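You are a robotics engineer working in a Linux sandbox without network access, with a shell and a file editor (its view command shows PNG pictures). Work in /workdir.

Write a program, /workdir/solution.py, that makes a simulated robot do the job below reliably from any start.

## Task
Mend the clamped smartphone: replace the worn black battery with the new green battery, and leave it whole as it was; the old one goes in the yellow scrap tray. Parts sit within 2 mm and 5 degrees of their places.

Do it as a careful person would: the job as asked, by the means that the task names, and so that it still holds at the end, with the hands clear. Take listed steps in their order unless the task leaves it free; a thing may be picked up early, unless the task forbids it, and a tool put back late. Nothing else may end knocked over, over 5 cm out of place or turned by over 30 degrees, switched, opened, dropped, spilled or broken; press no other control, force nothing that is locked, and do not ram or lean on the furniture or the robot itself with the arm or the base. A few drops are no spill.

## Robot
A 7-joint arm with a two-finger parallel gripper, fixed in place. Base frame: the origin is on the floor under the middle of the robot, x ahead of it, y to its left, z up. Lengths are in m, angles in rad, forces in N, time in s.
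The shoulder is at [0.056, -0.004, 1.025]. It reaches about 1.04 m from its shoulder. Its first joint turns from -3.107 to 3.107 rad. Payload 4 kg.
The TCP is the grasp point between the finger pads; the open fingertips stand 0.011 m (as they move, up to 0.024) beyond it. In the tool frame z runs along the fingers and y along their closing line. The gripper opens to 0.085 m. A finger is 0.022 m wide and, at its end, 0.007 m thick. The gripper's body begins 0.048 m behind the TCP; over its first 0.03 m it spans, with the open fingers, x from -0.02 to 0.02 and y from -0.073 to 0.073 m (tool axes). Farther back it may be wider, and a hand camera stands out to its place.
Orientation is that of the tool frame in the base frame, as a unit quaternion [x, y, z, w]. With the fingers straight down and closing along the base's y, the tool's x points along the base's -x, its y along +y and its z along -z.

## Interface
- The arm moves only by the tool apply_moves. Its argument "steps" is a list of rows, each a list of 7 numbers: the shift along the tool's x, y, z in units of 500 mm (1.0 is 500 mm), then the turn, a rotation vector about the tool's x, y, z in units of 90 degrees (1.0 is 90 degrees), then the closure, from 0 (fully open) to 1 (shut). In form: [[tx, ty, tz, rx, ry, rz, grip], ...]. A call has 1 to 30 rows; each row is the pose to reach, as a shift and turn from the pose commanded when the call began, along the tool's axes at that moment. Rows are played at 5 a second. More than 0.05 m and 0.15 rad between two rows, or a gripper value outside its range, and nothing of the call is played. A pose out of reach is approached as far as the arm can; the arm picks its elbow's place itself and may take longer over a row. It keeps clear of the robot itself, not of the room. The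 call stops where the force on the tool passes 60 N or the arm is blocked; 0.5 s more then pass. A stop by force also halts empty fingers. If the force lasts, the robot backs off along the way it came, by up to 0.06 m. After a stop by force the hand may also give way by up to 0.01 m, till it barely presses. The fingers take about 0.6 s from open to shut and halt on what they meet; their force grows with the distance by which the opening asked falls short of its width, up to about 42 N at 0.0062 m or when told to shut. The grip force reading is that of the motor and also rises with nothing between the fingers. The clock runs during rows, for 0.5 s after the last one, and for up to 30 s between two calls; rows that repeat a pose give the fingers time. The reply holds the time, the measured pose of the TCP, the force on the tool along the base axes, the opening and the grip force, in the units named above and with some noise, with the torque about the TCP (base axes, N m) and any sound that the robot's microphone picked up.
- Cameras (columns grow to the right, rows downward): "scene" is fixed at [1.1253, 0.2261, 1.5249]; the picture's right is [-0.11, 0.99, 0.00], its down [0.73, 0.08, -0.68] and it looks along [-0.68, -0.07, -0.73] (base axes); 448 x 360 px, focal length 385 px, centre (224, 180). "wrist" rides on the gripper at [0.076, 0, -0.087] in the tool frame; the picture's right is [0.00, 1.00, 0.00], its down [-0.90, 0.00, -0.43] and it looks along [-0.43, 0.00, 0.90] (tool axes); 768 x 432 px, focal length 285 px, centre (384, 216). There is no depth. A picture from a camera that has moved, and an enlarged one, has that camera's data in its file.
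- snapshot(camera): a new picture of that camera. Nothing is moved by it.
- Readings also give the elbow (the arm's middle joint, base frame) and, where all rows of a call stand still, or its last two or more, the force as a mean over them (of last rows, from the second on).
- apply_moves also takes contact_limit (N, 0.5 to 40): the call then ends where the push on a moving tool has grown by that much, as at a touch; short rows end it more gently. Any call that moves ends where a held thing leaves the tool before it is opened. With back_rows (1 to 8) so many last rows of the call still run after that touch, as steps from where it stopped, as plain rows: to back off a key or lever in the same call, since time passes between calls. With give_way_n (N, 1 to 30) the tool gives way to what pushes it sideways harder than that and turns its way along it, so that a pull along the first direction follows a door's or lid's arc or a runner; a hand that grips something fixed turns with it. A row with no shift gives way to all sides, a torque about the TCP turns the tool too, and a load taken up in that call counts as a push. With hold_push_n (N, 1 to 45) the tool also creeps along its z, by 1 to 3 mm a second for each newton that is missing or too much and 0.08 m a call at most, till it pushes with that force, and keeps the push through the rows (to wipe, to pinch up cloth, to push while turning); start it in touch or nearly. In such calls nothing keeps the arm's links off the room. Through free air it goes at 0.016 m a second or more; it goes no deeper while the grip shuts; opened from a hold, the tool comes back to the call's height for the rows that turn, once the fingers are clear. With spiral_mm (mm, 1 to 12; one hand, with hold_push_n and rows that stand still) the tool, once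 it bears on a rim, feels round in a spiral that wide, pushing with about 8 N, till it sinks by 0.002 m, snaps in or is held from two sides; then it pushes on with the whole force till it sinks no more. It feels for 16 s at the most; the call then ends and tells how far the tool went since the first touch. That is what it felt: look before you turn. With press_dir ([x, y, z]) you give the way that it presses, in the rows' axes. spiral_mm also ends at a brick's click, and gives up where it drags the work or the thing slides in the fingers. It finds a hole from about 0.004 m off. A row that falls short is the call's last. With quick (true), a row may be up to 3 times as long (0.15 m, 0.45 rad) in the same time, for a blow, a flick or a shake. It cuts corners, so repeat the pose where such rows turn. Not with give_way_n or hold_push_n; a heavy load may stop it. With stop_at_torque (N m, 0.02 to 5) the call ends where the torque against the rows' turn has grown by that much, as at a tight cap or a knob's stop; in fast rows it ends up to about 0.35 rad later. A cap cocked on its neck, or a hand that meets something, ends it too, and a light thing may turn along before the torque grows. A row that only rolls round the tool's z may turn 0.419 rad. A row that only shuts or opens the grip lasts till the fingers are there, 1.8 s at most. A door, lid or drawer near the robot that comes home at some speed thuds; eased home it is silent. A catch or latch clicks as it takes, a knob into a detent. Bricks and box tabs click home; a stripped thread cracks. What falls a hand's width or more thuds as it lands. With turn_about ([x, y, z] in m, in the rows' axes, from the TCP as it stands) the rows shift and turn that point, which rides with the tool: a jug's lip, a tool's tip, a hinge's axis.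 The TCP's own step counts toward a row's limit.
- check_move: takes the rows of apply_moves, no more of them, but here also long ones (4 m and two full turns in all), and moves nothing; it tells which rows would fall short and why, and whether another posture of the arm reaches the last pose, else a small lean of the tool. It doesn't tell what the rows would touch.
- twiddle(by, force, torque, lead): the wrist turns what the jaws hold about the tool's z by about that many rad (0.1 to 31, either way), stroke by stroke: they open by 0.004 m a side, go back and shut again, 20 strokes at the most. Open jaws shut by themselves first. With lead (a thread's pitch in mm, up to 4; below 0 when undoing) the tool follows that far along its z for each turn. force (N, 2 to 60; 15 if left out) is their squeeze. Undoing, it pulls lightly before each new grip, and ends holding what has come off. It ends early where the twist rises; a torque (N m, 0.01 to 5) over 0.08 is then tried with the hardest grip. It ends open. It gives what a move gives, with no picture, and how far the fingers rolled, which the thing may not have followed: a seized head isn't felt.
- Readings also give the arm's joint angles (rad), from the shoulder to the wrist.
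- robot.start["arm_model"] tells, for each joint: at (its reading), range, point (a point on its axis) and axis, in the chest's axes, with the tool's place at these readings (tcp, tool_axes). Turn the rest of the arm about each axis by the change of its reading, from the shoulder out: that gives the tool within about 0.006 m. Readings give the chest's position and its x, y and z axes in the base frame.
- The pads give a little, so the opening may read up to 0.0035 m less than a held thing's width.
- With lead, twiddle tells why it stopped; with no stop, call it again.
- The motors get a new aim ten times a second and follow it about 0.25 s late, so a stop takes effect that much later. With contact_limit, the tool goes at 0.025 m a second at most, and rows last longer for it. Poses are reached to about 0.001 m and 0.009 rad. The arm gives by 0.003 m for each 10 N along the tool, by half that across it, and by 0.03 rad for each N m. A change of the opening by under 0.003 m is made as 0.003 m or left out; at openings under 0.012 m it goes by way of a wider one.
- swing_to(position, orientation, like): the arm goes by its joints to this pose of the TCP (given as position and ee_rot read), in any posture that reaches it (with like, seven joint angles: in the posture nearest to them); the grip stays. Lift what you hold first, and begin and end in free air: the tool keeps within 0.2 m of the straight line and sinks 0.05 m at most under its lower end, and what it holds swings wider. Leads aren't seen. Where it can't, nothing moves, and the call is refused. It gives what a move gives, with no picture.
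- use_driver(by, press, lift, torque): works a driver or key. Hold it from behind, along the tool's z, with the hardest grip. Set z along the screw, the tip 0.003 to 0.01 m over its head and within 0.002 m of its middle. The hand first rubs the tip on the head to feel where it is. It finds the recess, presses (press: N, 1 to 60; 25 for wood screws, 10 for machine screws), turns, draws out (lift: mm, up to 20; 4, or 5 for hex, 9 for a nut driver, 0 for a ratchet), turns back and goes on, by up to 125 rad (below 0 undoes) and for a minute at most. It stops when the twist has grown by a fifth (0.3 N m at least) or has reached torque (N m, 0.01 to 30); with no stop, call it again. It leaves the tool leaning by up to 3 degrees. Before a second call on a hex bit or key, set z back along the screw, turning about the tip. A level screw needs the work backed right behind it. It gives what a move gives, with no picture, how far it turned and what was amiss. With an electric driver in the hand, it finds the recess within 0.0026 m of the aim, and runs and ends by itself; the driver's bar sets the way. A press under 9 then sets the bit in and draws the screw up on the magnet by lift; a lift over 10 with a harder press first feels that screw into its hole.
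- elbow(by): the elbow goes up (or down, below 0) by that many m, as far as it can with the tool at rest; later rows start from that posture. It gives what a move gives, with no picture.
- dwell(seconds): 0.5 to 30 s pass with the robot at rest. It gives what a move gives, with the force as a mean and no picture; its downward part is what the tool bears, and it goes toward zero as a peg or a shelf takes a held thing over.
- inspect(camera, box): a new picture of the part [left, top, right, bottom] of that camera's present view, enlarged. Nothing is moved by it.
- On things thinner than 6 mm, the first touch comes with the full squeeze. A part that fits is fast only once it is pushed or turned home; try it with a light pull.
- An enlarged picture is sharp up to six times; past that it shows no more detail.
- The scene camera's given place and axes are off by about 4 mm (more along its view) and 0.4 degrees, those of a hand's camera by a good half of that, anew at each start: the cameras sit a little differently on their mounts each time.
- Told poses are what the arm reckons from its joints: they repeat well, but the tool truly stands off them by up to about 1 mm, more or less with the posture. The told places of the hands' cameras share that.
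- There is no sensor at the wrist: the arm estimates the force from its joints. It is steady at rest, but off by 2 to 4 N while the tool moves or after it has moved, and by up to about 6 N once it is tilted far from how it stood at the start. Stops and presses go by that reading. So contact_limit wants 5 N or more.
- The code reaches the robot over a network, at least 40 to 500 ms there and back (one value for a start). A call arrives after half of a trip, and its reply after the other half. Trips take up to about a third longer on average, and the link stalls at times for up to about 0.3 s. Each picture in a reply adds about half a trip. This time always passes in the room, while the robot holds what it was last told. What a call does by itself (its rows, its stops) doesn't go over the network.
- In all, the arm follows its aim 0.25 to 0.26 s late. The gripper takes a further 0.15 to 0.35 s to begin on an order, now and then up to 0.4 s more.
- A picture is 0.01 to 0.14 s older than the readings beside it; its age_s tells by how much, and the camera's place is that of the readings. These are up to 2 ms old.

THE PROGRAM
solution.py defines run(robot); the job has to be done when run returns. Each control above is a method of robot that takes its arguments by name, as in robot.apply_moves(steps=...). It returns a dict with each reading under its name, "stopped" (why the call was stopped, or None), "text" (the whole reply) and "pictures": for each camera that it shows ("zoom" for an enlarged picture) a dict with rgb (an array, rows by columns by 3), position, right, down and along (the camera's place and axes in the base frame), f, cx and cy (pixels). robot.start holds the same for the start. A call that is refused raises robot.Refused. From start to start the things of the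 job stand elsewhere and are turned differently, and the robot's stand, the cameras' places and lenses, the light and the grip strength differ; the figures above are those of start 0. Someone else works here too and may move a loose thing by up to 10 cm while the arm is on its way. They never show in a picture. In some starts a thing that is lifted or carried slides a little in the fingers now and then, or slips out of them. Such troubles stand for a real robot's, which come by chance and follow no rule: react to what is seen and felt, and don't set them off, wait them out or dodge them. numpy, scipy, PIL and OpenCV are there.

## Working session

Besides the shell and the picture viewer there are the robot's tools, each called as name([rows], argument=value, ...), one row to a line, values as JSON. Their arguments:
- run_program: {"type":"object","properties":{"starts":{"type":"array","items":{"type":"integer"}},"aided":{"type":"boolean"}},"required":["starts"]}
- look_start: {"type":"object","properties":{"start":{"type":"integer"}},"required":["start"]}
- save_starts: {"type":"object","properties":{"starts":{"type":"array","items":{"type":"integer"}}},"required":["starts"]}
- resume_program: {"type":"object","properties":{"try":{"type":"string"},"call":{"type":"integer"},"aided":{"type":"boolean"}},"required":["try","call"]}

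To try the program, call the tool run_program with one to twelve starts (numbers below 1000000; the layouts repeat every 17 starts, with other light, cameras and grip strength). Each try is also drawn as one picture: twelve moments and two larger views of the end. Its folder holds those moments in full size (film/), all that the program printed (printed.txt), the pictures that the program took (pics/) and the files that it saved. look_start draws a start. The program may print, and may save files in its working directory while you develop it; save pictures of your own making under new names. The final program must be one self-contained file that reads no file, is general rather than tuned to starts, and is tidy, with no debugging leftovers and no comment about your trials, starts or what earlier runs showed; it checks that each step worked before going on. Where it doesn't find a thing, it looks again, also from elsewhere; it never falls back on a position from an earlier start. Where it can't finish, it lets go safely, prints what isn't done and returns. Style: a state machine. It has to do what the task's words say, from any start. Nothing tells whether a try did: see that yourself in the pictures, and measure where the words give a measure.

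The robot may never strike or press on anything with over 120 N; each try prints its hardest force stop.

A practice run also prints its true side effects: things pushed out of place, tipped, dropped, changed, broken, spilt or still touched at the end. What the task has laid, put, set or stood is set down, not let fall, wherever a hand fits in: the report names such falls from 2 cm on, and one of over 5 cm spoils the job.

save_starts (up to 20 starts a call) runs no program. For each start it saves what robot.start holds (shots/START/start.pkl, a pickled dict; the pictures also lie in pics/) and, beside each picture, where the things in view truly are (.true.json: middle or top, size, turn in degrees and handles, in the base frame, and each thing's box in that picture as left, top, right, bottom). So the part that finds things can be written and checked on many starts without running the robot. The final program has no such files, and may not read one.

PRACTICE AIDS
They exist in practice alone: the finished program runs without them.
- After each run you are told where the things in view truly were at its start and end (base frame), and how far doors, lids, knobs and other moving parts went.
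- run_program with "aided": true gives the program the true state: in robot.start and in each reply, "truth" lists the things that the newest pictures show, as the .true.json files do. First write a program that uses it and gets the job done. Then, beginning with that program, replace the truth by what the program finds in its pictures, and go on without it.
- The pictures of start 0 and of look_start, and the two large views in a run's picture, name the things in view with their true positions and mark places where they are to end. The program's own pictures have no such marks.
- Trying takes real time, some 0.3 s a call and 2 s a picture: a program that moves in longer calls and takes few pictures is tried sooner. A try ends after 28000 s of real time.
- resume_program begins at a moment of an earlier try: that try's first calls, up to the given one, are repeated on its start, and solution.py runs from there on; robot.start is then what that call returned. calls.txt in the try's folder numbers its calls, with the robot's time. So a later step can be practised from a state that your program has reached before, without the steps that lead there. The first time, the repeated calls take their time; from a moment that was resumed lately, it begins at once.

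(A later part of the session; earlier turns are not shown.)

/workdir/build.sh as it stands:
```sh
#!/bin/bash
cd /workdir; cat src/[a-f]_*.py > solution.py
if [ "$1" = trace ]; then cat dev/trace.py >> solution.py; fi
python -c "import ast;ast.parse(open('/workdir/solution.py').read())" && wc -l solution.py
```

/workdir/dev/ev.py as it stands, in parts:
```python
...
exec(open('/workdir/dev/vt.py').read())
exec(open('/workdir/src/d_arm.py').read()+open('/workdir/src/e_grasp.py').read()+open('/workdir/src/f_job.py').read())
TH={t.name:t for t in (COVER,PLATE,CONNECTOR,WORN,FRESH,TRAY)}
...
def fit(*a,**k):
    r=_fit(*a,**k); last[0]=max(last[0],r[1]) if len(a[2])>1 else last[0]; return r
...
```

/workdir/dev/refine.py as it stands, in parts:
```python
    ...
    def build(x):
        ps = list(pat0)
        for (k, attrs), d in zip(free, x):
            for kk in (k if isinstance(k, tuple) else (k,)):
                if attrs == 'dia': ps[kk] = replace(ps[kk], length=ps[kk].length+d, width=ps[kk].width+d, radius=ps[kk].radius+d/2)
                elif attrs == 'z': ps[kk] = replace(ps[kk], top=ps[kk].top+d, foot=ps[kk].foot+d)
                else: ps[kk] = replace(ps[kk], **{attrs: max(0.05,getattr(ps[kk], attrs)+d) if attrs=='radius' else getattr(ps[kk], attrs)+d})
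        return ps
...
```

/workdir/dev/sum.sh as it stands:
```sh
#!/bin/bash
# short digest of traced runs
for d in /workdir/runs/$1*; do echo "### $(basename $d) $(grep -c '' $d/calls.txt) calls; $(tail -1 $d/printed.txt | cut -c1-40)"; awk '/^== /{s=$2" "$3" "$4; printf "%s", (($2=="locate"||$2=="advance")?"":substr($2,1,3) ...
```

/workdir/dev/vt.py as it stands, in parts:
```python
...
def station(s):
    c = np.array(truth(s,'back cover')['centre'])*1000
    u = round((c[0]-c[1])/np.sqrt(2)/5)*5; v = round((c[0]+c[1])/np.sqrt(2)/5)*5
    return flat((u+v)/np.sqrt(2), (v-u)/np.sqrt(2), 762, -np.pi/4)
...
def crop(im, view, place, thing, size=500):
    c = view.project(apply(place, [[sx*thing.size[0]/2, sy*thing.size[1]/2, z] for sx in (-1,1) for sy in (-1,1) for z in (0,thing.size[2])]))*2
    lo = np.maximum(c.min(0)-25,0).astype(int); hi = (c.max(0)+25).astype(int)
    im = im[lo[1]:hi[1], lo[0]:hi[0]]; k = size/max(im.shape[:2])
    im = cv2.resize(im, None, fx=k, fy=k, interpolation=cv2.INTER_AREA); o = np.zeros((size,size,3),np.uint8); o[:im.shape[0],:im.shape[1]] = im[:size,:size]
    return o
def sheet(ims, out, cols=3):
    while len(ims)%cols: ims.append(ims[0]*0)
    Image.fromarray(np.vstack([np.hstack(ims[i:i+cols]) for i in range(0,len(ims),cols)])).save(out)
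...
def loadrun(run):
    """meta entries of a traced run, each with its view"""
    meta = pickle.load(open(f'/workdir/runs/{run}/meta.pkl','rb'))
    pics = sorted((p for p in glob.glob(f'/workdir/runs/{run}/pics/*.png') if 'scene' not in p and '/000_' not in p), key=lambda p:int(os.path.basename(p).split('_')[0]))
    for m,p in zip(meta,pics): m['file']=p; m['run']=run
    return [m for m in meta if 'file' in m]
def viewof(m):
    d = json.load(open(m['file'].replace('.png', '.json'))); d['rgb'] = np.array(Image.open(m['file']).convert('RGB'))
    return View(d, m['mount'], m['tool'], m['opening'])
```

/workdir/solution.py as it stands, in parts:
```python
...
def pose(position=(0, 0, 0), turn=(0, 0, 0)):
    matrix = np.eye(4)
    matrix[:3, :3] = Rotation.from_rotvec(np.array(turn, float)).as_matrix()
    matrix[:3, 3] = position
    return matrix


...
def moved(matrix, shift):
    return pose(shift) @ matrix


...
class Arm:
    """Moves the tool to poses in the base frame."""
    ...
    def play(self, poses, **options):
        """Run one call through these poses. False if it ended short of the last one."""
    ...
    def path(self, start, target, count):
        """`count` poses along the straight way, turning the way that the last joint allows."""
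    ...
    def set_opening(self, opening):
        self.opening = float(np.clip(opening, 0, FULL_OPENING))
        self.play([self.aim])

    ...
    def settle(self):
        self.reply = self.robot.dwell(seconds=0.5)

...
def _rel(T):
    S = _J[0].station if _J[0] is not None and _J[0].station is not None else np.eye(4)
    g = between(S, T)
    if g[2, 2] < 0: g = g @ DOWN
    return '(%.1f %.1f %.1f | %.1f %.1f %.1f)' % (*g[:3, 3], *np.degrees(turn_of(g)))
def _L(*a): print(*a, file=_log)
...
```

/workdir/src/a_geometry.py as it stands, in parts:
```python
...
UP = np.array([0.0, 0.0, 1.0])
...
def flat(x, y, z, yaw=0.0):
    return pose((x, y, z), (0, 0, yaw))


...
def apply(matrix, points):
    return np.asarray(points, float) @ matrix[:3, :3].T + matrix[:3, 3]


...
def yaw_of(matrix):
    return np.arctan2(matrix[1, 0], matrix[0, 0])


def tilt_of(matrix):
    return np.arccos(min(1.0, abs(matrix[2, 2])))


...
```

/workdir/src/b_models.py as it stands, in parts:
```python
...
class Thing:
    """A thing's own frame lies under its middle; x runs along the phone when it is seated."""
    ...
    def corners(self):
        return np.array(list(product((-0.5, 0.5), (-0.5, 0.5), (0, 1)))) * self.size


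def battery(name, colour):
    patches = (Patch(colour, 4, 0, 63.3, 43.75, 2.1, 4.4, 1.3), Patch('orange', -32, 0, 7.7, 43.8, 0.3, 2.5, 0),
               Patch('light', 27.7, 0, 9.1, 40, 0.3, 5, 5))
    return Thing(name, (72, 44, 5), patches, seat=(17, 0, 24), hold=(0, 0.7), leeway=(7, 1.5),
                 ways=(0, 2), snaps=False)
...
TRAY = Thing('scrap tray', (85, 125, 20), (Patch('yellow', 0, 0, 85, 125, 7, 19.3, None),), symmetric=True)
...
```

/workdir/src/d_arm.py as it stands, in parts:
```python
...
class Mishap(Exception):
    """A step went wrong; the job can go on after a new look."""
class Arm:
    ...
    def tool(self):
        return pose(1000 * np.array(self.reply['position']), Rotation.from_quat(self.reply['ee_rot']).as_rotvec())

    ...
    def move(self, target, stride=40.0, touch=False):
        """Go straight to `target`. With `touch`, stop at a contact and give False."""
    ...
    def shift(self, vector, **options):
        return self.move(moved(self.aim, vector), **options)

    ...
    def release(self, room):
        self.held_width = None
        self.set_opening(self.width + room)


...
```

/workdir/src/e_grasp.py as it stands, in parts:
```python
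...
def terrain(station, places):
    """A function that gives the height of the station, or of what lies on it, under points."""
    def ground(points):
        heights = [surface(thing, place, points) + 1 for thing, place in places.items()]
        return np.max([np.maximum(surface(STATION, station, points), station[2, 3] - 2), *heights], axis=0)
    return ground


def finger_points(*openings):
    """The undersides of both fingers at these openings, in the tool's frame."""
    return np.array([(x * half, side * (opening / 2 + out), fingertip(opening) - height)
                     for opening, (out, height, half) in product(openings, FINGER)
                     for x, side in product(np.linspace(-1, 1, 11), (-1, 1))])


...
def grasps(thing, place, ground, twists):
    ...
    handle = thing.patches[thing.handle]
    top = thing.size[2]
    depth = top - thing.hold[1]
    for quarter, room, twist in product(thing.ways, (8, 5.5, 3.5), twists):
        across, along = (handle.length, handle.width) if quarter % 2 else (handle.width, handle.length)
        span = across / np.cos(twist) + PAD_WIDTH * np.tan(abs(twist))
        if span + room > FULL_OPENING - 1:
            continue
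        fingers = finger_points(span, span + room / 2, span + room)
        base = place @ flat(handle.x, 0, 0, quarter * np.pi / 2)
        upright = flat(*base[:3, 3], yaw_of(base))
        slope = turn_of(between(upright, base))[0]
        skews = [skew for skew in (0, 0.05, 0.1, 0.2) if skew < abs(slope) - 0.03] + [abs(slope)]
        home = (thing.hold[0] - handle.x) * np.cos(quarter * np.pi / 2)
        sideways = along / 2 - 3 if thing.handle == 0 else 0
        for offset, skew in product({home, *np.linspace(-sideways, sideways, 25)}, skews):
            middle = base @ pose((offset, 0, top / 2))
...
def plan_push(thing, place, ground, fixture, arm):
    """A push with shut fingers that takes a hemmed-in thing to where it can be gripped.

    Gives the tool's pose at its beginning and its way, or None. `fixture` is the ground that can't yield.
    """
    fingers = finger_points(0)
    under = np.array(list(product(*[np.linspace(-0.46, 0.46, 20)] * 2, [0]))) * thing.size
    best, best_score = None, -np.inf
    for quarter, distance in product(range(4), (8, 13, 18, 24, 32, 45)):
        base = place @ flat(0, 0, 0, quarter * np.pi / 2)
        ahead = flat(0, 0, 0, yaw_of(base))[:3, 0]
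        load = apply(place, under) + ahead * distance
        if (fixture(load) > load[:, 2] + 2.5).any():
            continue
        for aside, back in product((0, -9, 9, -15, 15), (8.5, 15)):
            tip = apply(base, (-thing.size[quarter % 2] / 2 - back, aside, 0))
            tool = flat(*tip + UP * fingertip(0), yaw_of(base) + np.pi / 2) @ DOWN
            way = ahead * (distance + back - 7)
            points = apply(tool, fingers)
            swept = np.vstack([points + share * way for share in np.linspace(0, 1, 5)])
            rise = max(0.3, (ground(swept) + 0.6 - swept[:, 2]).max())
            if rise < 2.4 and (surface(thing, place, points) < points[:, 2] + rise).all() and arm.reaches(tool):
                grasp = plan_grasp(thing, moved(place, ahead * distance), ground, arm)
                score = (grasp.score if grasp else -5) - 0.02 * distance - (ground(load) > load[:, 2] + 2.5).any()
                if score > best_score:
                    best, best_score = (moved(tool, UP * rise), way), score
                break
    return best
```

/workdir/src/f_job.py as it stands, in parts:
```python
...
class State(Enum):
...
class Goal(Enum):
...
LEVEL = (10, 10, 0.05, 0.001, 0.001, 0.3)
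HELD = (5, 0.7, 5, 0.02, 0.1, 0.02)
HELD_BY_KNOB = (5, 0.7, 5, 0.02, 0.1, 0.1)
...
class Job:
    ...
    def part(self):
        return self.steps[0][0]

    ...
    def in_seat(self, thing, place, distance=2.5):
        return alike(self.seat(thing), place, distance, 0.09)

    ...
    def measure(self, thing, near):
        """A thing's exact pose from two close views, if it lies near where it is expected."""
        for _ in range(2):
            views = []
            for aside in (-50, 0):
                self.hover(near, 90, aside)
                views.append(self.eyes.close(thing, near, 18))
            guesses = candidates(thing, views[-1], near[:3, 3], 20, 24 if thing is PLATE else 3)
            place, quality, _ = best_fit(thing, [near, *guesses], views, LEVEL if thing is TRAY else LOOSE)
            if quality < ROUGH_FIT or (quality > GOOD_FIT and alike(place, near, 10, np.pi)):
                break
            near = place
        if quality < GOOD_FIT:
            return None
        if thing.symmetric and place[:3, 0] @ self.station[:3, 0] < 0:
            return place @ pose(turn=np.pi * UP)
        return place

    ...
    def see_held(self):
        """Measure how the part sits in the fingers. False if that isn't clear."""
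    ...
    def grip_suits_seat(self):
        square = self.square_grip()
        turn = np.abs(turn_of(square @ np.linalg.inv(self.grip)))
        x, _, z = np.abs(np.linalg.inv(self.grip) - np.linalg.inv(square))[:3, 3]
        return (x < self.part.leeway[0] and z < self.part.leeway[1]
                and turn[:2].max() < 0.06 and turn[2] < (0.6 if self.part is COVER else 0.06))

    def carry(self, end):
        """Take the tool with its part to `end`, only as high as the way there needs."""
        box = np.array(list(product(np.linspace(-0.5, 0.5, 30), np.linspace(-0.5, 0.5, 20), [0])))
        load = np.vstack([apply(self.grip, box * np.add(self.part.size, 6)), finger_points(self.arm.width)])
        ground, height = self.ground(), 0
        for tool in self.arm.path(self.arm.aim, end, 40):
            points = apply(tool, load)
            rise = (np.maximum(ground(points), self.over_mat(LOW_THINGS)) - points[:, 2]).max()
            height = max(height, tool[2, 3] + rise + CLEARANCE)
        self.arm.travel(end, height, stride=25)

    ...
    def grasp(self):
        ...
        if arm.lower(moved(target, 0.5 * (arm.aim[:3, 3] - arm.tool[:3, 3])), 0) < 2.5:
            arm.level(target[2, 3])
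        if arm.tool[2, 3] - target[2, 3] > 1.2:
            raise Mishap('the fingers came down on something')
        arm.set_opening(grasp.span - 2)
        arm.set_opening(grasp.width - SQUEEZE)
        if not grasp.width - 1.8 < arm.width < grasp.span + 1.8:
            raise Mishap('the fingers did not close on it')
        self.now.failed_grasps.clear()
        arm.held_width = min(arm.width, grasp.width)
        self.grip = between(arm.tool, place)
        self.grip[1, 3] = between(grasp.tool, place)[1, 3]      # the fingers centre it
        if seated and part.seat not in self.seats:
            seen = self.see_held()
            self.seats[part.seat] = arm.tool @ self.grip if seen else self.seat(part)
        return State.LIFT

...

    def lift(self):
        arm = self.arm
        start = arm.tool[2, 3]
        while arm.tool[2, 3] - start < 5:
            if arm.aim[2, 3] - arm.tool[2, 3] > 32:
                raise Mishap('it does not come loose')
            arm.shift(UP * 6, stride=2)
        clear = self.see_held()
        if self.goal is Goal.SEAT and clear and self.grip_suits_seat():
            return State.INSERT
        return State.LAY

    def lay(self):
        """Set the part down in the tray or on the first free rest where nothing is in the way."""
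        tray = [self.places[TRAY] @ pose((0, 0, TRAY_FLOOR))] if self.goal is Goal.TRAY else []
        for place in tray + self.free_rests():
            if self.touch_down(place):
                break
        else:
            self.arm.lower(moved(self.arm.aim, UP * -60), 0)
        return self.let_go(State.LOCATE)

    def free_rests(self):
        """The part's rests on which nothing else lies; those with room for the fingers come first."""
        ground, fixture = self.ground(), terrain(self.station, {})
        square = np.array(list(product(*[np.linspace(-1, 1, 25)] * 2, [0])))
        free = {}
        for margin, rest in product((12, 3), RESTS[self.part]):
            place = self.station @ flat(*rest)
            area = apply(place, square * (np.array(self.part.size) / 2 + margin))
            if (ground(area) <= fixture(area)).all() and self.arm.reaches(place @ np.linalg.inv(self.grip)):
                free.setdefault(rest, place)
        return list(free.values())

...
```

```bash
cd /workdir && python - <<'E'
s=open('src/e_grasp.py').read()
s=s.replace("fingers = finger_points(span, span + room / 2, span + room)","fingers = finger_points(*np.linspace(across + 1, span + room, 3))")
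open('src/e_grasp.py','w').write(s)
s=open('src/f_job.py').read()
s=s.replace('''        if thing.symmetric and place[:3, 0] @ self.station[:3, 0] < 0:
''','''        support = terrain(self.station, {})(apply(place, thing.underside(-2))).max()
        if thing is not TRAY and tilt_of(place) < 0.04 and abs(place[2, 3] - support) < 2.5:
            place = fit(thing, flat(*place[:2, 3], support, yaw_of(place)), views, RESTING, 2).place
        if thing.symmetric and place[:3, 0] @ self.station[:3, 0] < 0:
''')
s=s.replace("HELD = (5,","RESTING = (10, 10, 0.4, 0.01, 0.01, 0.3)\nHELD = (5,")
s=s.replace('''        box = np.array(list(product(np.linspace(-0.5, 0.5, 30), np.linspace(-0.5, 0.5, 20), [0])))
        load = np.vstack([apply(self.grip, box * np.add(self.part.size, 6)), finger_points(self.arm.width)])
''','''        load = np.vstack([apply(self.grip, self.part.underside(3)), finger_points(self.arm.width)])
''')
s=s.replace('''        square = np.array(list(product(*[np.linspace(-1, 1, 25)] * 2, [0])))
''','')
s=s.replace("area = apply(place, square * (np.array(self.part.size) / 2 + margin))","area = apply(place, self.part.underside(margin))")
s=s.replace('''        self.now.failed_grasps.clear()
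        arm.held_width''','''        arm.held_width''')
old=s[s.index("    def lift(self"):s.index("    def lay(self")]
new='''    def lift(self):
        arm, start = self.arm, self.arm.aim
        give = 32 if self.in_seat(self.part, self.places[self.part]) else 7     # the arm yields about 0.6 mm/N
        while arm.tool[2, 3] - start[2, 3] < 4.5:
            if arm.aim[2, 3] - arm.tool[2, 3] > give:
                arm.move(start, stride=4)
                arm.release(7)
                raise Mishap('it does not come loose')
            arm.shift(UP * 6, stride=2)
        self.now.failed_grasps.clear()
        clear = self.see_held()
        if self.goal is Goal.SEAT and clear and self.grip_suits_seat():
            return State.INSERT
        return State.LAY

'''
s=s.replace(old,new)
open('src/f_job.py','w').write(s)
s=open('src/b_models.py').read()
s=s.replace('''(0, 1)))) * self.size
''','''(0, 1)))) * self.size

    def underside(self, margin):
        """A grid of points under the thing and `margin` around it."""
        x, y = (np.linspace(-1, 1, 30) * (side / 2 + margin) for side in self.size[:2])
        return np.array(list(product(x, y, [0])))
''')
open('src/b_models.py','w').write(s)
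s=open('src/e_grasp.py').read()
s=s.replace('''    under = np.array(list(product(*[np.linspace(-0.46, 0.46, 20)] * 2, [0]))) * thing.size
''','''    under = apply(place, thing.underside(-2))
''').replace("load = apply(place, under) + ahead * distance","load = under + ahead * distance")
open('src/e_grasp.py','w').write(s)
E
./build.sh trace; sed -i 's/^rng=/if len(sys.argv)>1: sys.exit()\nrng=/' /tmp/pl.py; python /tmp/pl.py short; python dev/ev.py connector 023_start11 023_start9 | cut -c1-120
```

```text
1230 solution.py
s0 off [-0.    1.88 21.19] roll -5.7 yaw 0 open 51.75 score 3.67 0.6s
s1 off [18.32  0.   22.83] roll 0.0 yaw 0 open 51.75 score 3.85 0.5s
s4 off [ 0.   -0.97 21.86] roll 2.9 yaw -0 open 51.75 score 4.25 0.5s
s5 off [ 0.   -1.84 20.88] roll 5.7 yaw -0 open 51.75 score 3.98 0.5s
s6 off [-22.26   0.    22.09] roll 0.0 yaw 7 open 54.719646551486626 score 3.37 0.6s
s8 off [-22.26   0.    22.34] roll -0.0 yaw -0 open 51.75 score 3.73 0.1s
s9 PUSH (array([193.38,  -6.13,  24.59]), array([-14.07,  -3.51,  -0.  ])) 1.9s
s10 off [-0.    0.   23.15] roll 0.0 yaw -0 open 51.75 score 4.29 0.4s
s11 off [-22.26  -0.    22.44] roll 0.0 yaw 0 open 51.75 score 3.73 0.1s
s12 off [ 0.    0.   22.34] roll 0.0 yaw 0 open 51.75 score 4.40 0.4s
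s15 off [ 0.  -0.  22.8] roll 0.0 yaw 0 open 51.75 score 4.40 0.4s
s14 off [ 0.    0.   22.34] roll 0.0 yaw 0 open 51.75 score 4.40 0.1s
k1 PUSH None 0.8s
k2 PUSH (array([115.42, -24.6 ,  25.59]), array([ 9.47, -0.76, -0.  ])) 4.6s
k3 PUSH (array([120.5 , -30.  ,  24.59]), array([25.5,  0. ,  0. ])) 4.5s
k4 off [ 0.    0.   23.69] roll 0.0 yaw 0 open 47.25 score 3.31 0.1s
k5 PUSH (array([133.5 , -21.  ,  24.59]), array([19.5,  0. ,  0. ])) 4.7s
k6 off [-24.65   0.    22.09] roll -0.0 yaw -14 open 58.424732739248995 score 2.75 0.6s
023_start11 110 connec near [-21.   0.  27.] -> [-21.2  -0.2  26.7  -0.    0.1   0.1] q 0.95 was True
023_start11 142 connec near [-121.   -0.    0.] -> [-121.1   -0.5   -0.    -0.     0.1   -0. ] q 1.00 was True
023_start11 293 connec near [-121.   -1.    0.] -> [-121.    -0.1   -0.2   -0.     0.1    0. ] q 1.00 was True
023_start11 308 connec near [-120.   -0.   -2.] -> [-121.4    6.6   -0.1   -0.     0.1   -0. ] q 1.00 was True
023_start11 344 connec near [-21.  -0.  28.] -> [-21.   -0.2  26.7  -0.    0.    0.2] q 0.93 was True
023_start9 113 connec near [-21.   0.  27.] -> [-20.9  -0.2  26.8  -0.    0.1   0. ] q 0.92 was True
023_start9 146 connec near [-121.   -1.    0.] -> [-121.    -0.5   -0.    -0.     0.1   -0. ] q 1.00 was True
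023_start9 313 connec near [-121.   -1.    0.] -> [-121.2   -0.4   -0.1   -0.     0.1   -0.1] q 1.00 was True
023_start9 348 connec near [-21.   0.  28.] -> [-20.9  -0.2  26.7  -0.    0.   -0.1] q 0.89 was True
```

```bash
cd /workdir && cat > dev/drop.py <<'E'

# ======== development: drop each part once on its way (not part of the final program)
_DROP = __DROP__
_dropped = set(); _rng = [None]
_travel = Arm.travel
def _t(self, target, height, stride=40.0):
    j = _J[0]
    if j is not None and self.held_width and np.linalg.norm((target - self.aim)[:2, 3]) > 60:
        key = (j.part.name, j.goal)
        if _rng[0] is None: _rng[0] = np.random.default_rng(int(self.robot.start['pictures']['scene']['rgb'].sum()) + __SEED__)
        if key not in _dropped and any(k in j.part.name for k in _DROP):
            _dropped.add(key); r = _rng[0]
            if self.aim[2, 3] < height - 2: self.shift(UP * (height - self.aim[2, 3]), stride=stride)
            mid = self.path(self.aim, moved(target, UP * max(0, height - target[2, 3])), 20)[r.integers(2, 19)]
            mid = mid @ pose((r.normal(0, 5), r.normal(0, 7), -3), r.normal(0, 1, 3) * (0.06, 0.06, 0.1))
            self.move(mid, stride)
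            _L('## DROP', j.part.name, _rel(self.tool @ j.grip))
            o, h = self.opening, self.held_width; self.held_width = None
            self.set_opening(self.width + 8); self.settle(); self.set_opening(o); self.held_width = h
            self.play([self.aim])
    return _travel(self, target, height, stride)
Arm.travel = _t
E
cat > dev/mkdrop.sh <<'E'
#!/bin/bash
cd /workdir; ./build.sh trace; sed "s/__DROP__/$1/; s/__SEED__/${2:-0}/" dev/drop.py >> solution.py
E
chmod +x dev/mkdrop.sh; dev/mkdrop.sh "('cover','plate','connector','battery')" 0
sed -i 's|/held False/{printf "{unseen} "}|/held False/{printf "{unseen} "} /## DROP/{printf "DROP "}|' dev/sum.sh
```

```text
1230 solution.py
```

run_program(starts=[7,14,16,9], aided=true)

```text
start 7: the program ran to its end; ended at 906 s after 738 calls; force stops 0; side effects: none; picture: runs/024_start7/film.png
truly, at the start (base frame, m): new green battery middle [0.483, 0.33, 0.771], turned -44.0 degrees; phone back cover middle [0.421, 0.477, 0.797], turned -45.0 degrees; yellow scrap tray top [0.599, 0.272, 0.766], turned -47.0 degrees
truly, at the end (base frame, m): phone back cover middle [0.421, 0.477, 0.797], turned -45.0 degrees; worn black battery middle [0.599, 0.273, 0.768], turned -48.0 degrees; yellow scrap tray top [0.599, 0.272, 0.766], turned -47.0 degrees; scrap tray middle [0.599, 0.272, 0.772], turned -47.0 degrees; phone leaflet middle [0.774, 0.136, 0.829], turned -42.0 degrees; screen cloth middle [0.884, 0.316, 0.761], its own corners [[0.777, 0.314, 0.761], [0.884, 0.212, 0.761], [0.988, 0.316, 0.761], [0.881, 0.418, 0.761]], 100% lying open; UV lamp start key middle [0.873, 0.468, 0.842], slid to -0.0 (shut 0.0, open 0.001); water bottle cap middle [0.972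, 0.202, 0.927], turned -45.0 degrees; water bottle middle [0.972, 0.202, 0.846], turned -45.0 degrees; UV lamp drawer middle [0.873, 0.57, 0.78], slid to 0.0 (shut 0.0, open 0.165)
truly, parts that move: tester charge key slides from 0 (shut) to 1 (open) mm: -0 at the start, -0 to -0 on the way, -0 at the end; battery tester switch turns from -14 (shut) to 14 (open) degrees: -14 at the start, -14 to -14 on the way, -14 at the end; warming plate switch turns from -14 (shut) to 14 (open) degrees: -14 at the start, -14 to -14 on the way, -14 at the end; warming plate dial turns from 0 (shut) to 180 (open) degrees: 0 at the start, 0 to 0 on the way, 0 at the end; tester contact lid turns from 0 (shut) to 105 (open) degrees: -0 at the start, -0 to -0 on the way, -0 at the end; UV lamp start key slides from 0 (shut) to 1 (open) mm: -0 at the start, -0 to -0 on the way, -0 at the end; UV lamp drawer slides from 0 (shut) to 165 (open) mm: 0 at the start, 0 to 0 on the way, 0 at the end; bit case lid turns from 0 (shut) to 120 (open) degrees: -0 at the start, -0 to -0 on the way, -0 at the end
back cover: it slipped out of the fingers
coil plate: it slipped out of the fingers
connector: it slipped out of the fingers
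worn battery: it slipped out of the fingers
new battery: it slipped out of the fingers
connector: it slipped out of the fingers
connector: the fingers did not close on it
coil plate: it slipped out of the fingers
back cover: it slipped out of the fingers
Done: the new battery is in, the phone is whole, the worn battery is in the scrap tray.

start 14: the program ran to its end; ended at 843 s after 719 calls; force stops 0; side effects: none; picture: runs/024_start14/film.png
truly, at the start (base frame, m): new green battery middle [0.583, 0.237, 0.771], turned -49.0 degrees; phone back cover middle [0.527, 0.371, 0.797], turned -45.0 degrees; yellow scrap tray top [0.714, 0.175, 0.766], turned -49.0 degrees; white phone middle [0.527, 0.612, 0.764], turned 45.0 degrees
truly, at the end (base frame, m): new green battery middle [0.539, 0.36, 0.788], turned -45.0 degrees; battery connector middle [0.544, 0.472, 0.77], turned 18.0 degrees; charging coil plate middle [0.351, 0.505, 0.778], turned -121.0 degrees; phone back cover middle [0.393, 0.491, 0.773], turned -135.0 degrees; worn black battery middle [0.713, 0.176, 0.768], turned -49.0 degrees; yellow scrap tray top [0.714, 0.175, 0.766], turned -49.0 degrees; white phone middle [0.527, 0.612, 0.764], turned 45.0 degrees; charger lead plug middle [0.455, 0.74, 0.763], turned 45.0 degrees; charger lead middle [0.537, 0.727, 0.762]; warming plate dial middle [0.622, 0.707, 0.797], turned to 0.0 degrees (shut 0.0, open 180.0); warming plate switch middle [0.666, 0.673, 0.797], turned to -14.0 degrees (shut -14.0, open 14.0); red phone middle [0.321, 0.817, 0.764], turned 45.0 degrees; screen warming plate middle [0.671, 0.785, 0.806], turned -45.0 degrees; alcohol refill bottle cap middle [0.463, 0.951, 0.892],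 turned -45.0 degrees; touch stylus middle [0.363, 0.872, 0.765], turned -38.0 degrees; desk charger middle [0.512, 0.888, 0.774], turned -45.0 degrees
truly, parts that move: tester charge key slides from 0 (shut) to 1 (open) mm: -0 at the start, -0 to -0 on the way, -0 at the end; battery tester switch turns from -14 (shut) to 14 (open) degrees: -14 at the start, -14 to -14 on the way, -14 at the end; warming plate switch turns from -14 (shut) to 14 (open) degrees: -14 at the start, -14 to -14 on the way, -14 at the end; warming plate dial turns from 0 (shut) to 180 (open) degrees: 0 at the start, 0 to 0 on the way, 0 at the end; tester contact lid turns from 0 (shut) to 105 (open) degrees: -0 at the start, -0 to -0 on the way, -0 at the end; UV lamp drawer slides from 0 (shut) to 165 (open) mm: 0 at the start, 0 to 0 on the way, 0 at the end; UV lamp start key slides from 0 (shut) to 1 (open) mm: -0 at the start, -0 to -0 on the way, -0 at the end
back cover: it slipped out of the fingers
coil plate: it slipped out of the fingers
connector: it slipped out of the fingers
connector: the fingers did not close on it
worn battery: it slipped out of the fingers
new battery: it slipped out of the fingers
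connector: it slipped out of the fingers
connector: the connector is not to be seen
connector: the connector is not to be seen
connector: the connector is not to be seen
connector: the connector is not to be seen
connector: the connector is not to be seen
connector: the connector is not to be seen
connector: the connector is not to be seen
connector: the connector is not to be seen
connector: the connector is not to be seen
connector: the connector is not to be seen
connector: the connector is not to be seen
Not done: the connector is not pressed home in the phone.
Not done: the coil plate is not pressed home in the phone.
Not done: the back cover is not pressed home in the phone.
Not done: the worn battery is not put in the scrap tray.

start 16: the program ran to its end; ended at 463 s after 398 calls; force stops 2, the hardest at 60 N; side effects: none; picture: runs/024_start16/film.png
truly, at the start (base frame, m): new green battery middle [0.481, 0.328, 0.771], turned -38.0 degrees; phone back cover middle [0.421, 0.477, 0.797], turned -45.0 degrees; yellow scrap tray top [0.585, 0.274, 0.766], turned -45.0 degrees
truly, at the end (base frame, m): new green battery middle [0.481, 0.328, 0.771], turned -38.0 degrees; battery connector middle [0.302, 0.504, 0.764], turned 135.0 degrees; charging coil plate middle [0.212, 0.638, 0.77], turned -135.0 degrees; phone back cover middle [0.287, 0.598, 0.773], turned -135.0 degrees; worn black battery middle [0.433, 0.465, 0.788], turned -45.0 degrees; yellow scrap tray top [0.585, 0.274, 0.766], turned -45.0 degrees; white phone middle [0.42, 0.718, 0.764], turned 45.0 degrees; charger lead plug middle [0.349, 0.846, 0.763], turned 45.0 degrees; charger lead middle [0.431, 0.833, 0.762]; warming plate dial middle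 [0.516, 0.813, 0.797], turned to 0.0 degrees (shut 0.0, open 180.0); warming plate switch middle [0.559, 0.779, 0.797], turned to -14.0 degrees (shut -14.0, open 14.0); red phone middle [0.215, 0.923, 0.764], turned 45.0 degrees; screen warming plate middle [0.565, 0.891, 0.806], turned -45.0 degrees; touch stylus middle [0.256, 0.978, 0.765], turned -38.0 degrees; battery tester switch middle [0.684, 0.613, 0.786], turned to -14.0 degrees (shut -14.0, open 14.0); desk charger middle [0.406, 0.994, 0.774], turned -45.0 degrees
truly, parts that move: tester charge key slides from 0 (shut) to 1 (open) mm: -0 at the start, -0 to -0 on the way, -0 at the end; battery tester switch turns from -14 (shut) to 14 (open) degrees: -14 at the start, -14 to -14 on the way, -14 at the end; warming plate switch turns from -14 (shut) to 14 (open) degrees: -14 at the start, -14 to -14 on the way, -14 at the end; warming plate dial turns from 0 (shut) to 180 (open) degrees: 0 at the start, 0 to 0 on the way, 0 at the end; tester contact lid turns from 0 (shut) to 105 (open) degrees: -0 at the start, -0 to -0 on the way, -0 at the end; UV lamp start key slides from 0 (shut) to 1 (open) mm: -0 at the start, -0 to -0 on the way, -0 at the end; UV lamp drawer slides from 0 (shut) to 165 (open) mm: 0 at the start, 0 to 0 on the way, 0 at the end; bit case lid turns from 0 (shut) to 120 (open) degrees: -0 at the start, -0 to -0 on the way, -0 at the end
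back cover: it slipped out of the fingers
coil plate: it slipped out of the fingers
connector: it slipped out of the fingers
connector: the fingers did not close on it
connector: the hand met something
connector: the hand met something
connector: the fingers did not close on it
connector: the fingers did not close on it
connector: the fingers did not close on it
connector: it slipped out of the fingers
connector: the connector is not to be seen
connector: the connector is not to be seen
connector: the connector is not to be seen
connector: the connector is not to be seen
Not done: the connector is not taken off and laid aside.
Not done: the worn battery is not put in the scrap tray.
Not done: the new battery is not pressed home in the phone.
Not done: the connector is not pressed home in the phone.
Not done: the coil plate is not pressed home in the phone.
Not done: the back cover is not pressed home in the phone.

start 9: the program ran to its end; ended at 526 s after 379 calls; force stops 0; side effects: none; picture: runs/024_start9/film.png
truly, at the start (base frame, m): new green battery middle [0.55, 0.254, 0.764], turned -31.0 degrees; phone back cover middle [0.456, 0.371, 0.797], turned -45.0 degrees; yellow scrap tray top [0.632, 0.178, 0.766], turned -48.0 degrees; scrap tray middle [0.632, 0.178, 0.772], turned -48.0 degrees; white phone middle [0.456, 0.612, 0.764], turned 45.0 degrees; tester charge key middle [0.692, 0.536, 0.786], slid to -0.0 (shut 0.0, open 0.001); battery tester switch middle [0.719, 0.507, 0.786], turned to -14.0 degrees (shut -14.0, open 14.0)
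truly, at the end (base frame, m): new green battery middle [0.55, 0.254, 0.764], turned -31.0 degrees; battery connector middle [0.444, 0.466, 0.764], turned -126.0 degrees; charging coil plate middle [0.325, 0.477, 0.785], turned -116.0 degrees; phone back cover middle [0.322, 0.492, 0.773], turned -135.0 degrees; worn black battery middle [0.535, 0.299, 0.787], turned -34.0 degrees; yellow scrap tray top [0.632, 0.178, 0.766], turned -48.0 degrees; scrap tray middle [0.632, 0.178, 0.772], turned -48.0 degrees; battery tester switch middle [0.719, 0.507, 0.786], turned to -14.0 degrees (shut -14.0, open 14.0); tester charge key middle [0.692, 0.536, 0.786], slid to -0.0 (shut 0.0, open 0.001); phone leaflet middle [0.798, 0.018, 0.829], turned -46.0 degrees; UV lamp start key middle [0.908, 0.362, 0.842], slid to -0.0 (shut 0.0, open 0.001); screen cloth middle [0.92, 0.21, 0.761], its own corners [[0.812, 0.208, 0.761], [0.919, 0.106, 0.761], [1.023, 0.21, 0.761], [0.916, 0.312, 0.761]], 100% lying open
truly, parts that move: tester charge key slides from 0 (shut) to 1 (open) mm: -0 at the start, -0 to -0 on the way, -0 at the end; battery tester switch turns from -14 (shut) to 14 (open) degrees: -14 at the start, -14 to -14 on the way, -14 at the end; warming plate switch turns from -14 (shut) to 14 (open) degrees: -14 at the start, -14 to -14 on the way, -14 at the end; warming plate dial turns from 0 (shut) to 180 (open) degrees: 0 at the start, 0 to 0 on the way, 0 at the end; tester contact lid turns from 0 (shut) to 105 (open) degrees: -0 at the start, -0 to -0 on the way, -0 at the end; UV lamp drawer slides from 0 (shut) to 165 (open) mm: 0 at the start, 0 to 0 on the way, 0 at the end; UV lamp start key slides from 0 (shut) to 1 (open) mm: -0 at the start, -0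 to -0 on the way, -0 at the end
back cover: it slipped out of the fingers
coil plate: it slipped out of the fingers
connector: it slipped out of the fingers
worn battery: it slipped out of the fingers
worn battery: the fingers find no room round it
worn battery: the fingers find no room round it
worn battery: the fingers find no room round it
worn battery: the fingers find no room round it
worn battery: the fingers find no room round it
worn battery: the fingers find no room round it
worn battery: the fingers find no room round it
worn battery: the fingers find no room round it
worn battery: the fingers find no room round it
worn battery: the fingers find no room round it
worn battery: the fingers find no room round it
Not done: the worn battery is not put in the scrap tray.
Not done: the new battery is not pressed home in the phone.
Not done: the connector is not pressed home in the phone.
Not done: the coil plate is not pressed home in the phone.
Not done: the back cover is not pressed home in the phone.
```

```bash
cd /workdir && dev/sum.sh 024; for r in 7 14 16 9; do echo "### $r"; grep -v "     fit" runs/024_start$r/trace.txt | awk '/## DROP/{print; n=2; m=1} /TRUE/{if(n>0){print; n--}} /measured (back|coil|conn|worn|new)/{if(m&&$0!~/None/){print; m=0}}' | cut -c1-120; done
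```

```text
### 024_start14 719 calls; Not done: the worn battery is not put in
surbc grabc lifbc laybc DROP [it slipped out of the fingers] recbc grabc lifbc laybc gracp lifcp laycp DROP [it slipped out of the fingers] reccp gract lifct layct DROP [it slipped out of the fingers] recct gract [the fingers did not close on it] recct {miss connector} grawb lifwb laywb DROP [it slipped out of the fingers] recwb {miss worn} grawb lifwb laywb granb lifnb insnb DROP [it slipped out of the fingers] recnb granb lifnb laynb granb lifnb insnb prenb gract lifct layct DROP [it slipped out of the fingers] recct {miss connector} [the connector is not to be seen] recct {miss connector} {miss connector} [the connector is not to be seen] recct {miss connector} [the connector is not to be seen] recct {miss connector} {miss connector} {miss connector} {miss connector} [the connector is not to be seen] recct {miss connector} {miss connector} [the connector is not to be seen] recct {miss connector} {miss connector} [the connector is not to be seen] recct {miss connector} {miss connector} [the connector is not to be seen] recct {miss connector} {miss connector} {miss connector} [the connector is not to be seen] recct {miss connector} [the connector is not to be seen] recct {miss connector} {miss connector} {miss connector} [the connector is not to be seen] recct {miss connector} [the connector is not to be seen] recct 
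### 024_start16 398 calls; Not done: the back cover is not pressed 
surbc grabc lifbc laybc DROP [it slipped out of the fingers] recbc grabc lifbc laybc gracp lifcp laycp DROP [it slipped out of the fingers] reccp gracp lifcp laycp gract lifct layct DROP [it slipped out of the fingers] recct gract [the fingers did not close on it] recct gract [the hand met something] recct gract [the hand met something] recct gract [the fingers did not close on it] recct gract [the fingers did not close on it] recct gract [the fingers did not close on it] recct gract lifct layct [it slipped out of the fingers] recct {miss connector} [the connector is not to be seen] recct {miss connector} [the connector is not to be seen] recct {miss connector} [the connector is not to be seen] recct {miss connector} [the connector is not to be seen] recct 
### 024_start7 738 calls; Done: the new battery is in, the phone i
surbc grabc lifbc laybc DROP [it slipped out of the fingers] recbc grabc lifbc laybc gracp lifcp laycp DROP [it slipped out of the fingers] reccp gracp lifcp laycp gract lifct layct DROP [it slipped out of the fingers] recct gract lifct layct grawb lifwb laywb [it slipped out of the fingers] recwb {miss worn} {miss worn} {miss worn} grawb lifwb laywb grawb lifwb laywb granb lifnb insnb DROP [it slipped out of the fingers] recnb granb lifnb laynb granb lifnb insnb prenb gract lifct insct DROP [it slipped out of the fingers] recct gract [the fingers did not close on it] recct gract lifct insct prect gracp lifcp inscp [it slipped out of the fingers] reccp gracp lifcp inscp precp grabc lifbc insbc DROP [it slipped out of the fingers] recbc {miss back} grabc lifbc insbc prebc 
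### 024_start9 379 calls; Not done: the back cover is not pressed 
surbc grabc lifbc laybc DROP [it slipped out of the fingers] recbc grabc lifbc laybc gracp lifcp laycp DROP [it slipped out of the fingers] reccp gract lifct layct DROP [it slipped out of the fingers] recct {miss connector} grawb lifwb laywb DROP [it slipped out of the fingers] recwb {miss worn} grawb nudwb [the fingers find no room round it] recwb grawb nudwb [the fingers find no room round it] recwb grawb nudwb [the fingers find no room round it] recwb grawb nudwb [the fingers find no room round it] recwb grawb nudwb [the fingers find no room round it] recwb grawb nudwb [the fingers find no room round it] recwb grawb nudwb [the fingers find no room round it] recwb grawb nudwb [the fingers find no room round it] recwb grawb nudwb [the fingers find no room round it] recwb grawb nudwb [the fingers find no room round it] recwb grawb nudwb [the fingers find no room round it] recwb 
### 7
## DROP back cover (-62.7 -4.3 44.3 | -4.5 -3.4 -28.0)
      TRUE charging coil plate (28.6 -0.8 28.5 | 0.0 -0.0 0.1) tilt 0
      TRUE phone back cover (-69.0 0.4 3.5 | 0.0 -0.0 -31.9) tilt 13
  measured back cover (-66.3 1.8 20.9 | 7.4 -11.4 -31.0)
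## DROP coil plate (-84.9 -7.4 44.1 | 3.4 -2.6 -29.7)
      TRUE charging coil plate (-103.7 3.9 -0.5 | 0.0 -0.0 -7.9) tilt 24
      TRUE phone back cover (-180.7 -11.1 -0.5 | 0.0 -0.0 -89.9) tilt 0
  measured coil plate (-102.4 4.6 16.7 | 1.5 -23.8 -7.3)
## DROP connector (-52.9 9.0 43.4 | -2.9 -3.8 16.5)
      TRUE battery connector (-59.8 5.4 27.5 | 0.0 -0.0 52.1) tilt 13
  measured connector (-59.3 6.1 30.9 | 8.0 -10.9 52.2)
      TRUE battery connector (-59.8 5.4 33.5 | 0.0 -0.0 53.1) tilt 13
## DROP new battery (75.6 -35.1 43.9 | 2.0 3.6 3.9)
      TRUE new green battery (76.8 -61.6 -0.5 | 0.0 -0.0 2.1) tilt 21
  measured new battery (77.2 -59.9 7.8 | 21.5 0.2 2.2)
      TRUE new green battery (76.8 -61.6 4.5 | 0.0 -0.0 3.1) tilt 22
## DROP connector (-108.6 -6.7 43.6 | 3.4 0.6 1.2)
      TRUE battery connector (-109.3 -7.4 -0.5 | 0.0 -0.0 1.1) tilt 0
  measured connector (-116.3 -5.5 14.9 | 13.2 8.3 9.0)
      TRUE battery connector (-109.3 -7.4 5.5 | 0.0 -0.0 2.1) tilt 0
## DROP back cover (-115.4 -19.1 45.2 | -0.3 7.0 -61.1)
      TRUE phone back cover (-126.9 -23.7 -0.5 | 0.0 -0.0 -68.9) tilt 19
  measured back cover (-123.3 -22.0 11.5 | 16.8 -11.4 -68.0)
      TRUE phone back cover (-126.2 -24.4 5.5 | 0.0 -0.0 -68.9) tilt 19
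### 14
## DROP back cover (-106.3 -3.7 44.0 | 5.6 -2.0 -57.5)
      TRUE battery connector (-21.3 -0.0 27.4 | 0.0 0.0 -0.0) tilt 0
      TRUE charging coil plate (28.2 -0.1 29.4 | 0.0 0.0 -0.0) tilt 0
  measured back cover (-100.3 -6.3 14.5 | 21.7 -12.9 -60.2)
## DROP coil plate (-216.2 -30.6 43.9 | -2.9 -6.4 -70.2)
      TRUE charging coil plate (-219.4 -29.6 5.4 | 0.0 0.0 -76.0) tilt 15
  measured coil plate (-218.1 -29.7 14.2 | 14.6 -8.3 -76.0)
      TRUE battery connector (-21.3 -0.0 37.4 | 0.0 0.0 -0.0) tilt 0
## DROP connector (-48.3 19.9 42.5 | 0.5 -1.5 1.9)
      TRUE battery connector (-53.1 21.9 31.4 | 0.0 0.0 1.0) tilt 0
  measured connector (-53.2 21.9 32.8 | -0.1 0.2 0.5)
      TRUE battery connector (-53.1 55.8 0.4 | 0.0 0.0 -0.0) tilt 39
## DROP worn battery (239.6 4.5 43.6 | -1.1 -1.7 -0.0)
      TRUE worn black battery (257.3 1.1 4.4 | 0.0 0.0 -2.0) tilt 15
  measured worn battery (256.9 0.7 13.3 | 0.5 14.8 -1.9)
      TRUE worn black battery (256.5 0.4 10.4 | 0.0 0.0 -2.0) tilt 15
## DROP new battery (55.5 -11.9 44.5 | -3.0 2.3 1.9)
      TRUE new green battery (52.2 -8.6 24.4 | 0.0 0.0 4.0) tilt 9
  measured new battery (53.1 -8.8 30.8 | -4.2 -7.8 3.8)
      TRUE new green battery (52.2 -8.6 30.4 | 0.0 0.0 5.0) tilt 9
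## DROP connector (-72.6 27.6 44.5 | -17.3 -7.8 -3.1)
      TRUE battery connector (-59.5 83.4 0.4 | 0.0 0.0 63.0) tilt 90
### 16
## DROP back cover (-74.0 -0.5 44.0 | 4.8 3.3 -45.4)
      TRUE battery connector (-21.2 -0.3 26.6 | 0.0 -0.0 0.1) tilt 0
      TRUE charging coil plate (28.3 -0.3 28.6 | 0.0 -0.0 0.1) tilt 0
  measured back cover (-71.0 3.4 21.8 | 9.5 -16.2 -47.4)
## DROP coil plate (-85.1 -11.2 44.0 | -1.2 3.3 -33.1)
      TRUE charging coil plate (-98.3 -8.2 -0.4 | 0.0 -0.0 -32.9) tilt 24
  measured coil plate (-97.1 -8.0 19.0 | 6.3 -23.1 -30.5)
      TRUE charging coil plate (-99.7 -8.2 4.6 | 0.0 -0.0 -34.9) tilt 24
## DROP connector (-52.9 -12.5 43.6 | -2.4 0.3 1.5)
      TRUE battery connector (-53.0 -8.2 27.6 | 0.0 -0.0 -1.9) tilt 0
  measured connector (-53.1 -7.7 29.8 | -0.1 0.2 -2.5)
      TRUE battery connector (-53.7 -7.5 27.6 | 0.0 -0.0 -1.9) tilt 0
### 9
## DROP back cover (-97.2 -11.8 43.1 | -0.8 -1.8 -47.3)
      TRUE battery connector (-21.2 0.2 26.3 | 0.0 -0.0 0.1) tilt 0
      TRUE charging coil plate (28.3 0.3 28.3 | 0.0 -0.0 0.1) tilt 0
  measured back cover (-94.5 -14.0 14.4 | 22.6 -10.7 -49.9)
## DROP coil plate (-172.6 -21.1 43.8 | 0.8 -0.9 -69.9)
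      TRUE charging coil plate (-167.5 -17.8 20.3 | 0.0 -0.0 -70.9) tilt 0
  measured coil plate (-167.6 -18.2 20.8 | -0.1 -0.0 -71.2)
      TRUE battery connector (-21.9 0.9 31.3 | 0.0 -0.0 0.1) tilt 0
## DROP connector (-61.8 20.3 42.5 | -0.3 -4.1 -0.6)
      TRUE battery connector (-75.8 58.8 -0.7 | 0.0 -0.0 -80.9) tilt 0
  measured connector (-75.7 59.1 -0.1 | -0.1 0.0 -81.0)
      TRUE worn black battery (17.0 0.3 23.3 | 0.0 -0.0 0.1) tilt 0
## DROP worn battery (104.6 8.1 43.9 | 3.2 -3.3 9.1)
      TRUE worn black battery (106.8 5.4 -0.7 | 0.0 -0.0 11.1) tilt 35
  measured worn battery (149.8 -16.4 -0.0 | -0.0 0.1 13.8)
```

```bash
cd /workdir && cat > /tmp/v2.py <<'E'
exec(open('/workdir/dev/vt.py').read())
ims=[]
def at(run,P,pick,size=(60,60,10)):
    ms=[m for m in loadrun(run) if pick(m)]; m=ms[-1]; v=viewof(m)
    im=cv2.resize(v.rgb.astype(np.uint8),None,fx=2,fy=2,interpolation=cv2.INTER_CUBIC)
    ims.append(crop(im,v,P,Thing('x',size,()),500))
def near(P): return lambda m: m['name']=='wrist' and m['tool'] is not None and np.linalg.norm(m['tool'][:2,3]-P[:2,3])<130
P=flat(544,472,762); at('024_start14',P,near(P))
P=flat(302,504,762); at('024_start16',P,near(P))
P=flat(535,299,775); at('024_start9',P,lambda m:m.get('thing')=='worn battery',(110,110,20))
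sheet(ims,'/tmp/a.png',3)
E
python /tmp/v2.py
```

```text
(no output)
```

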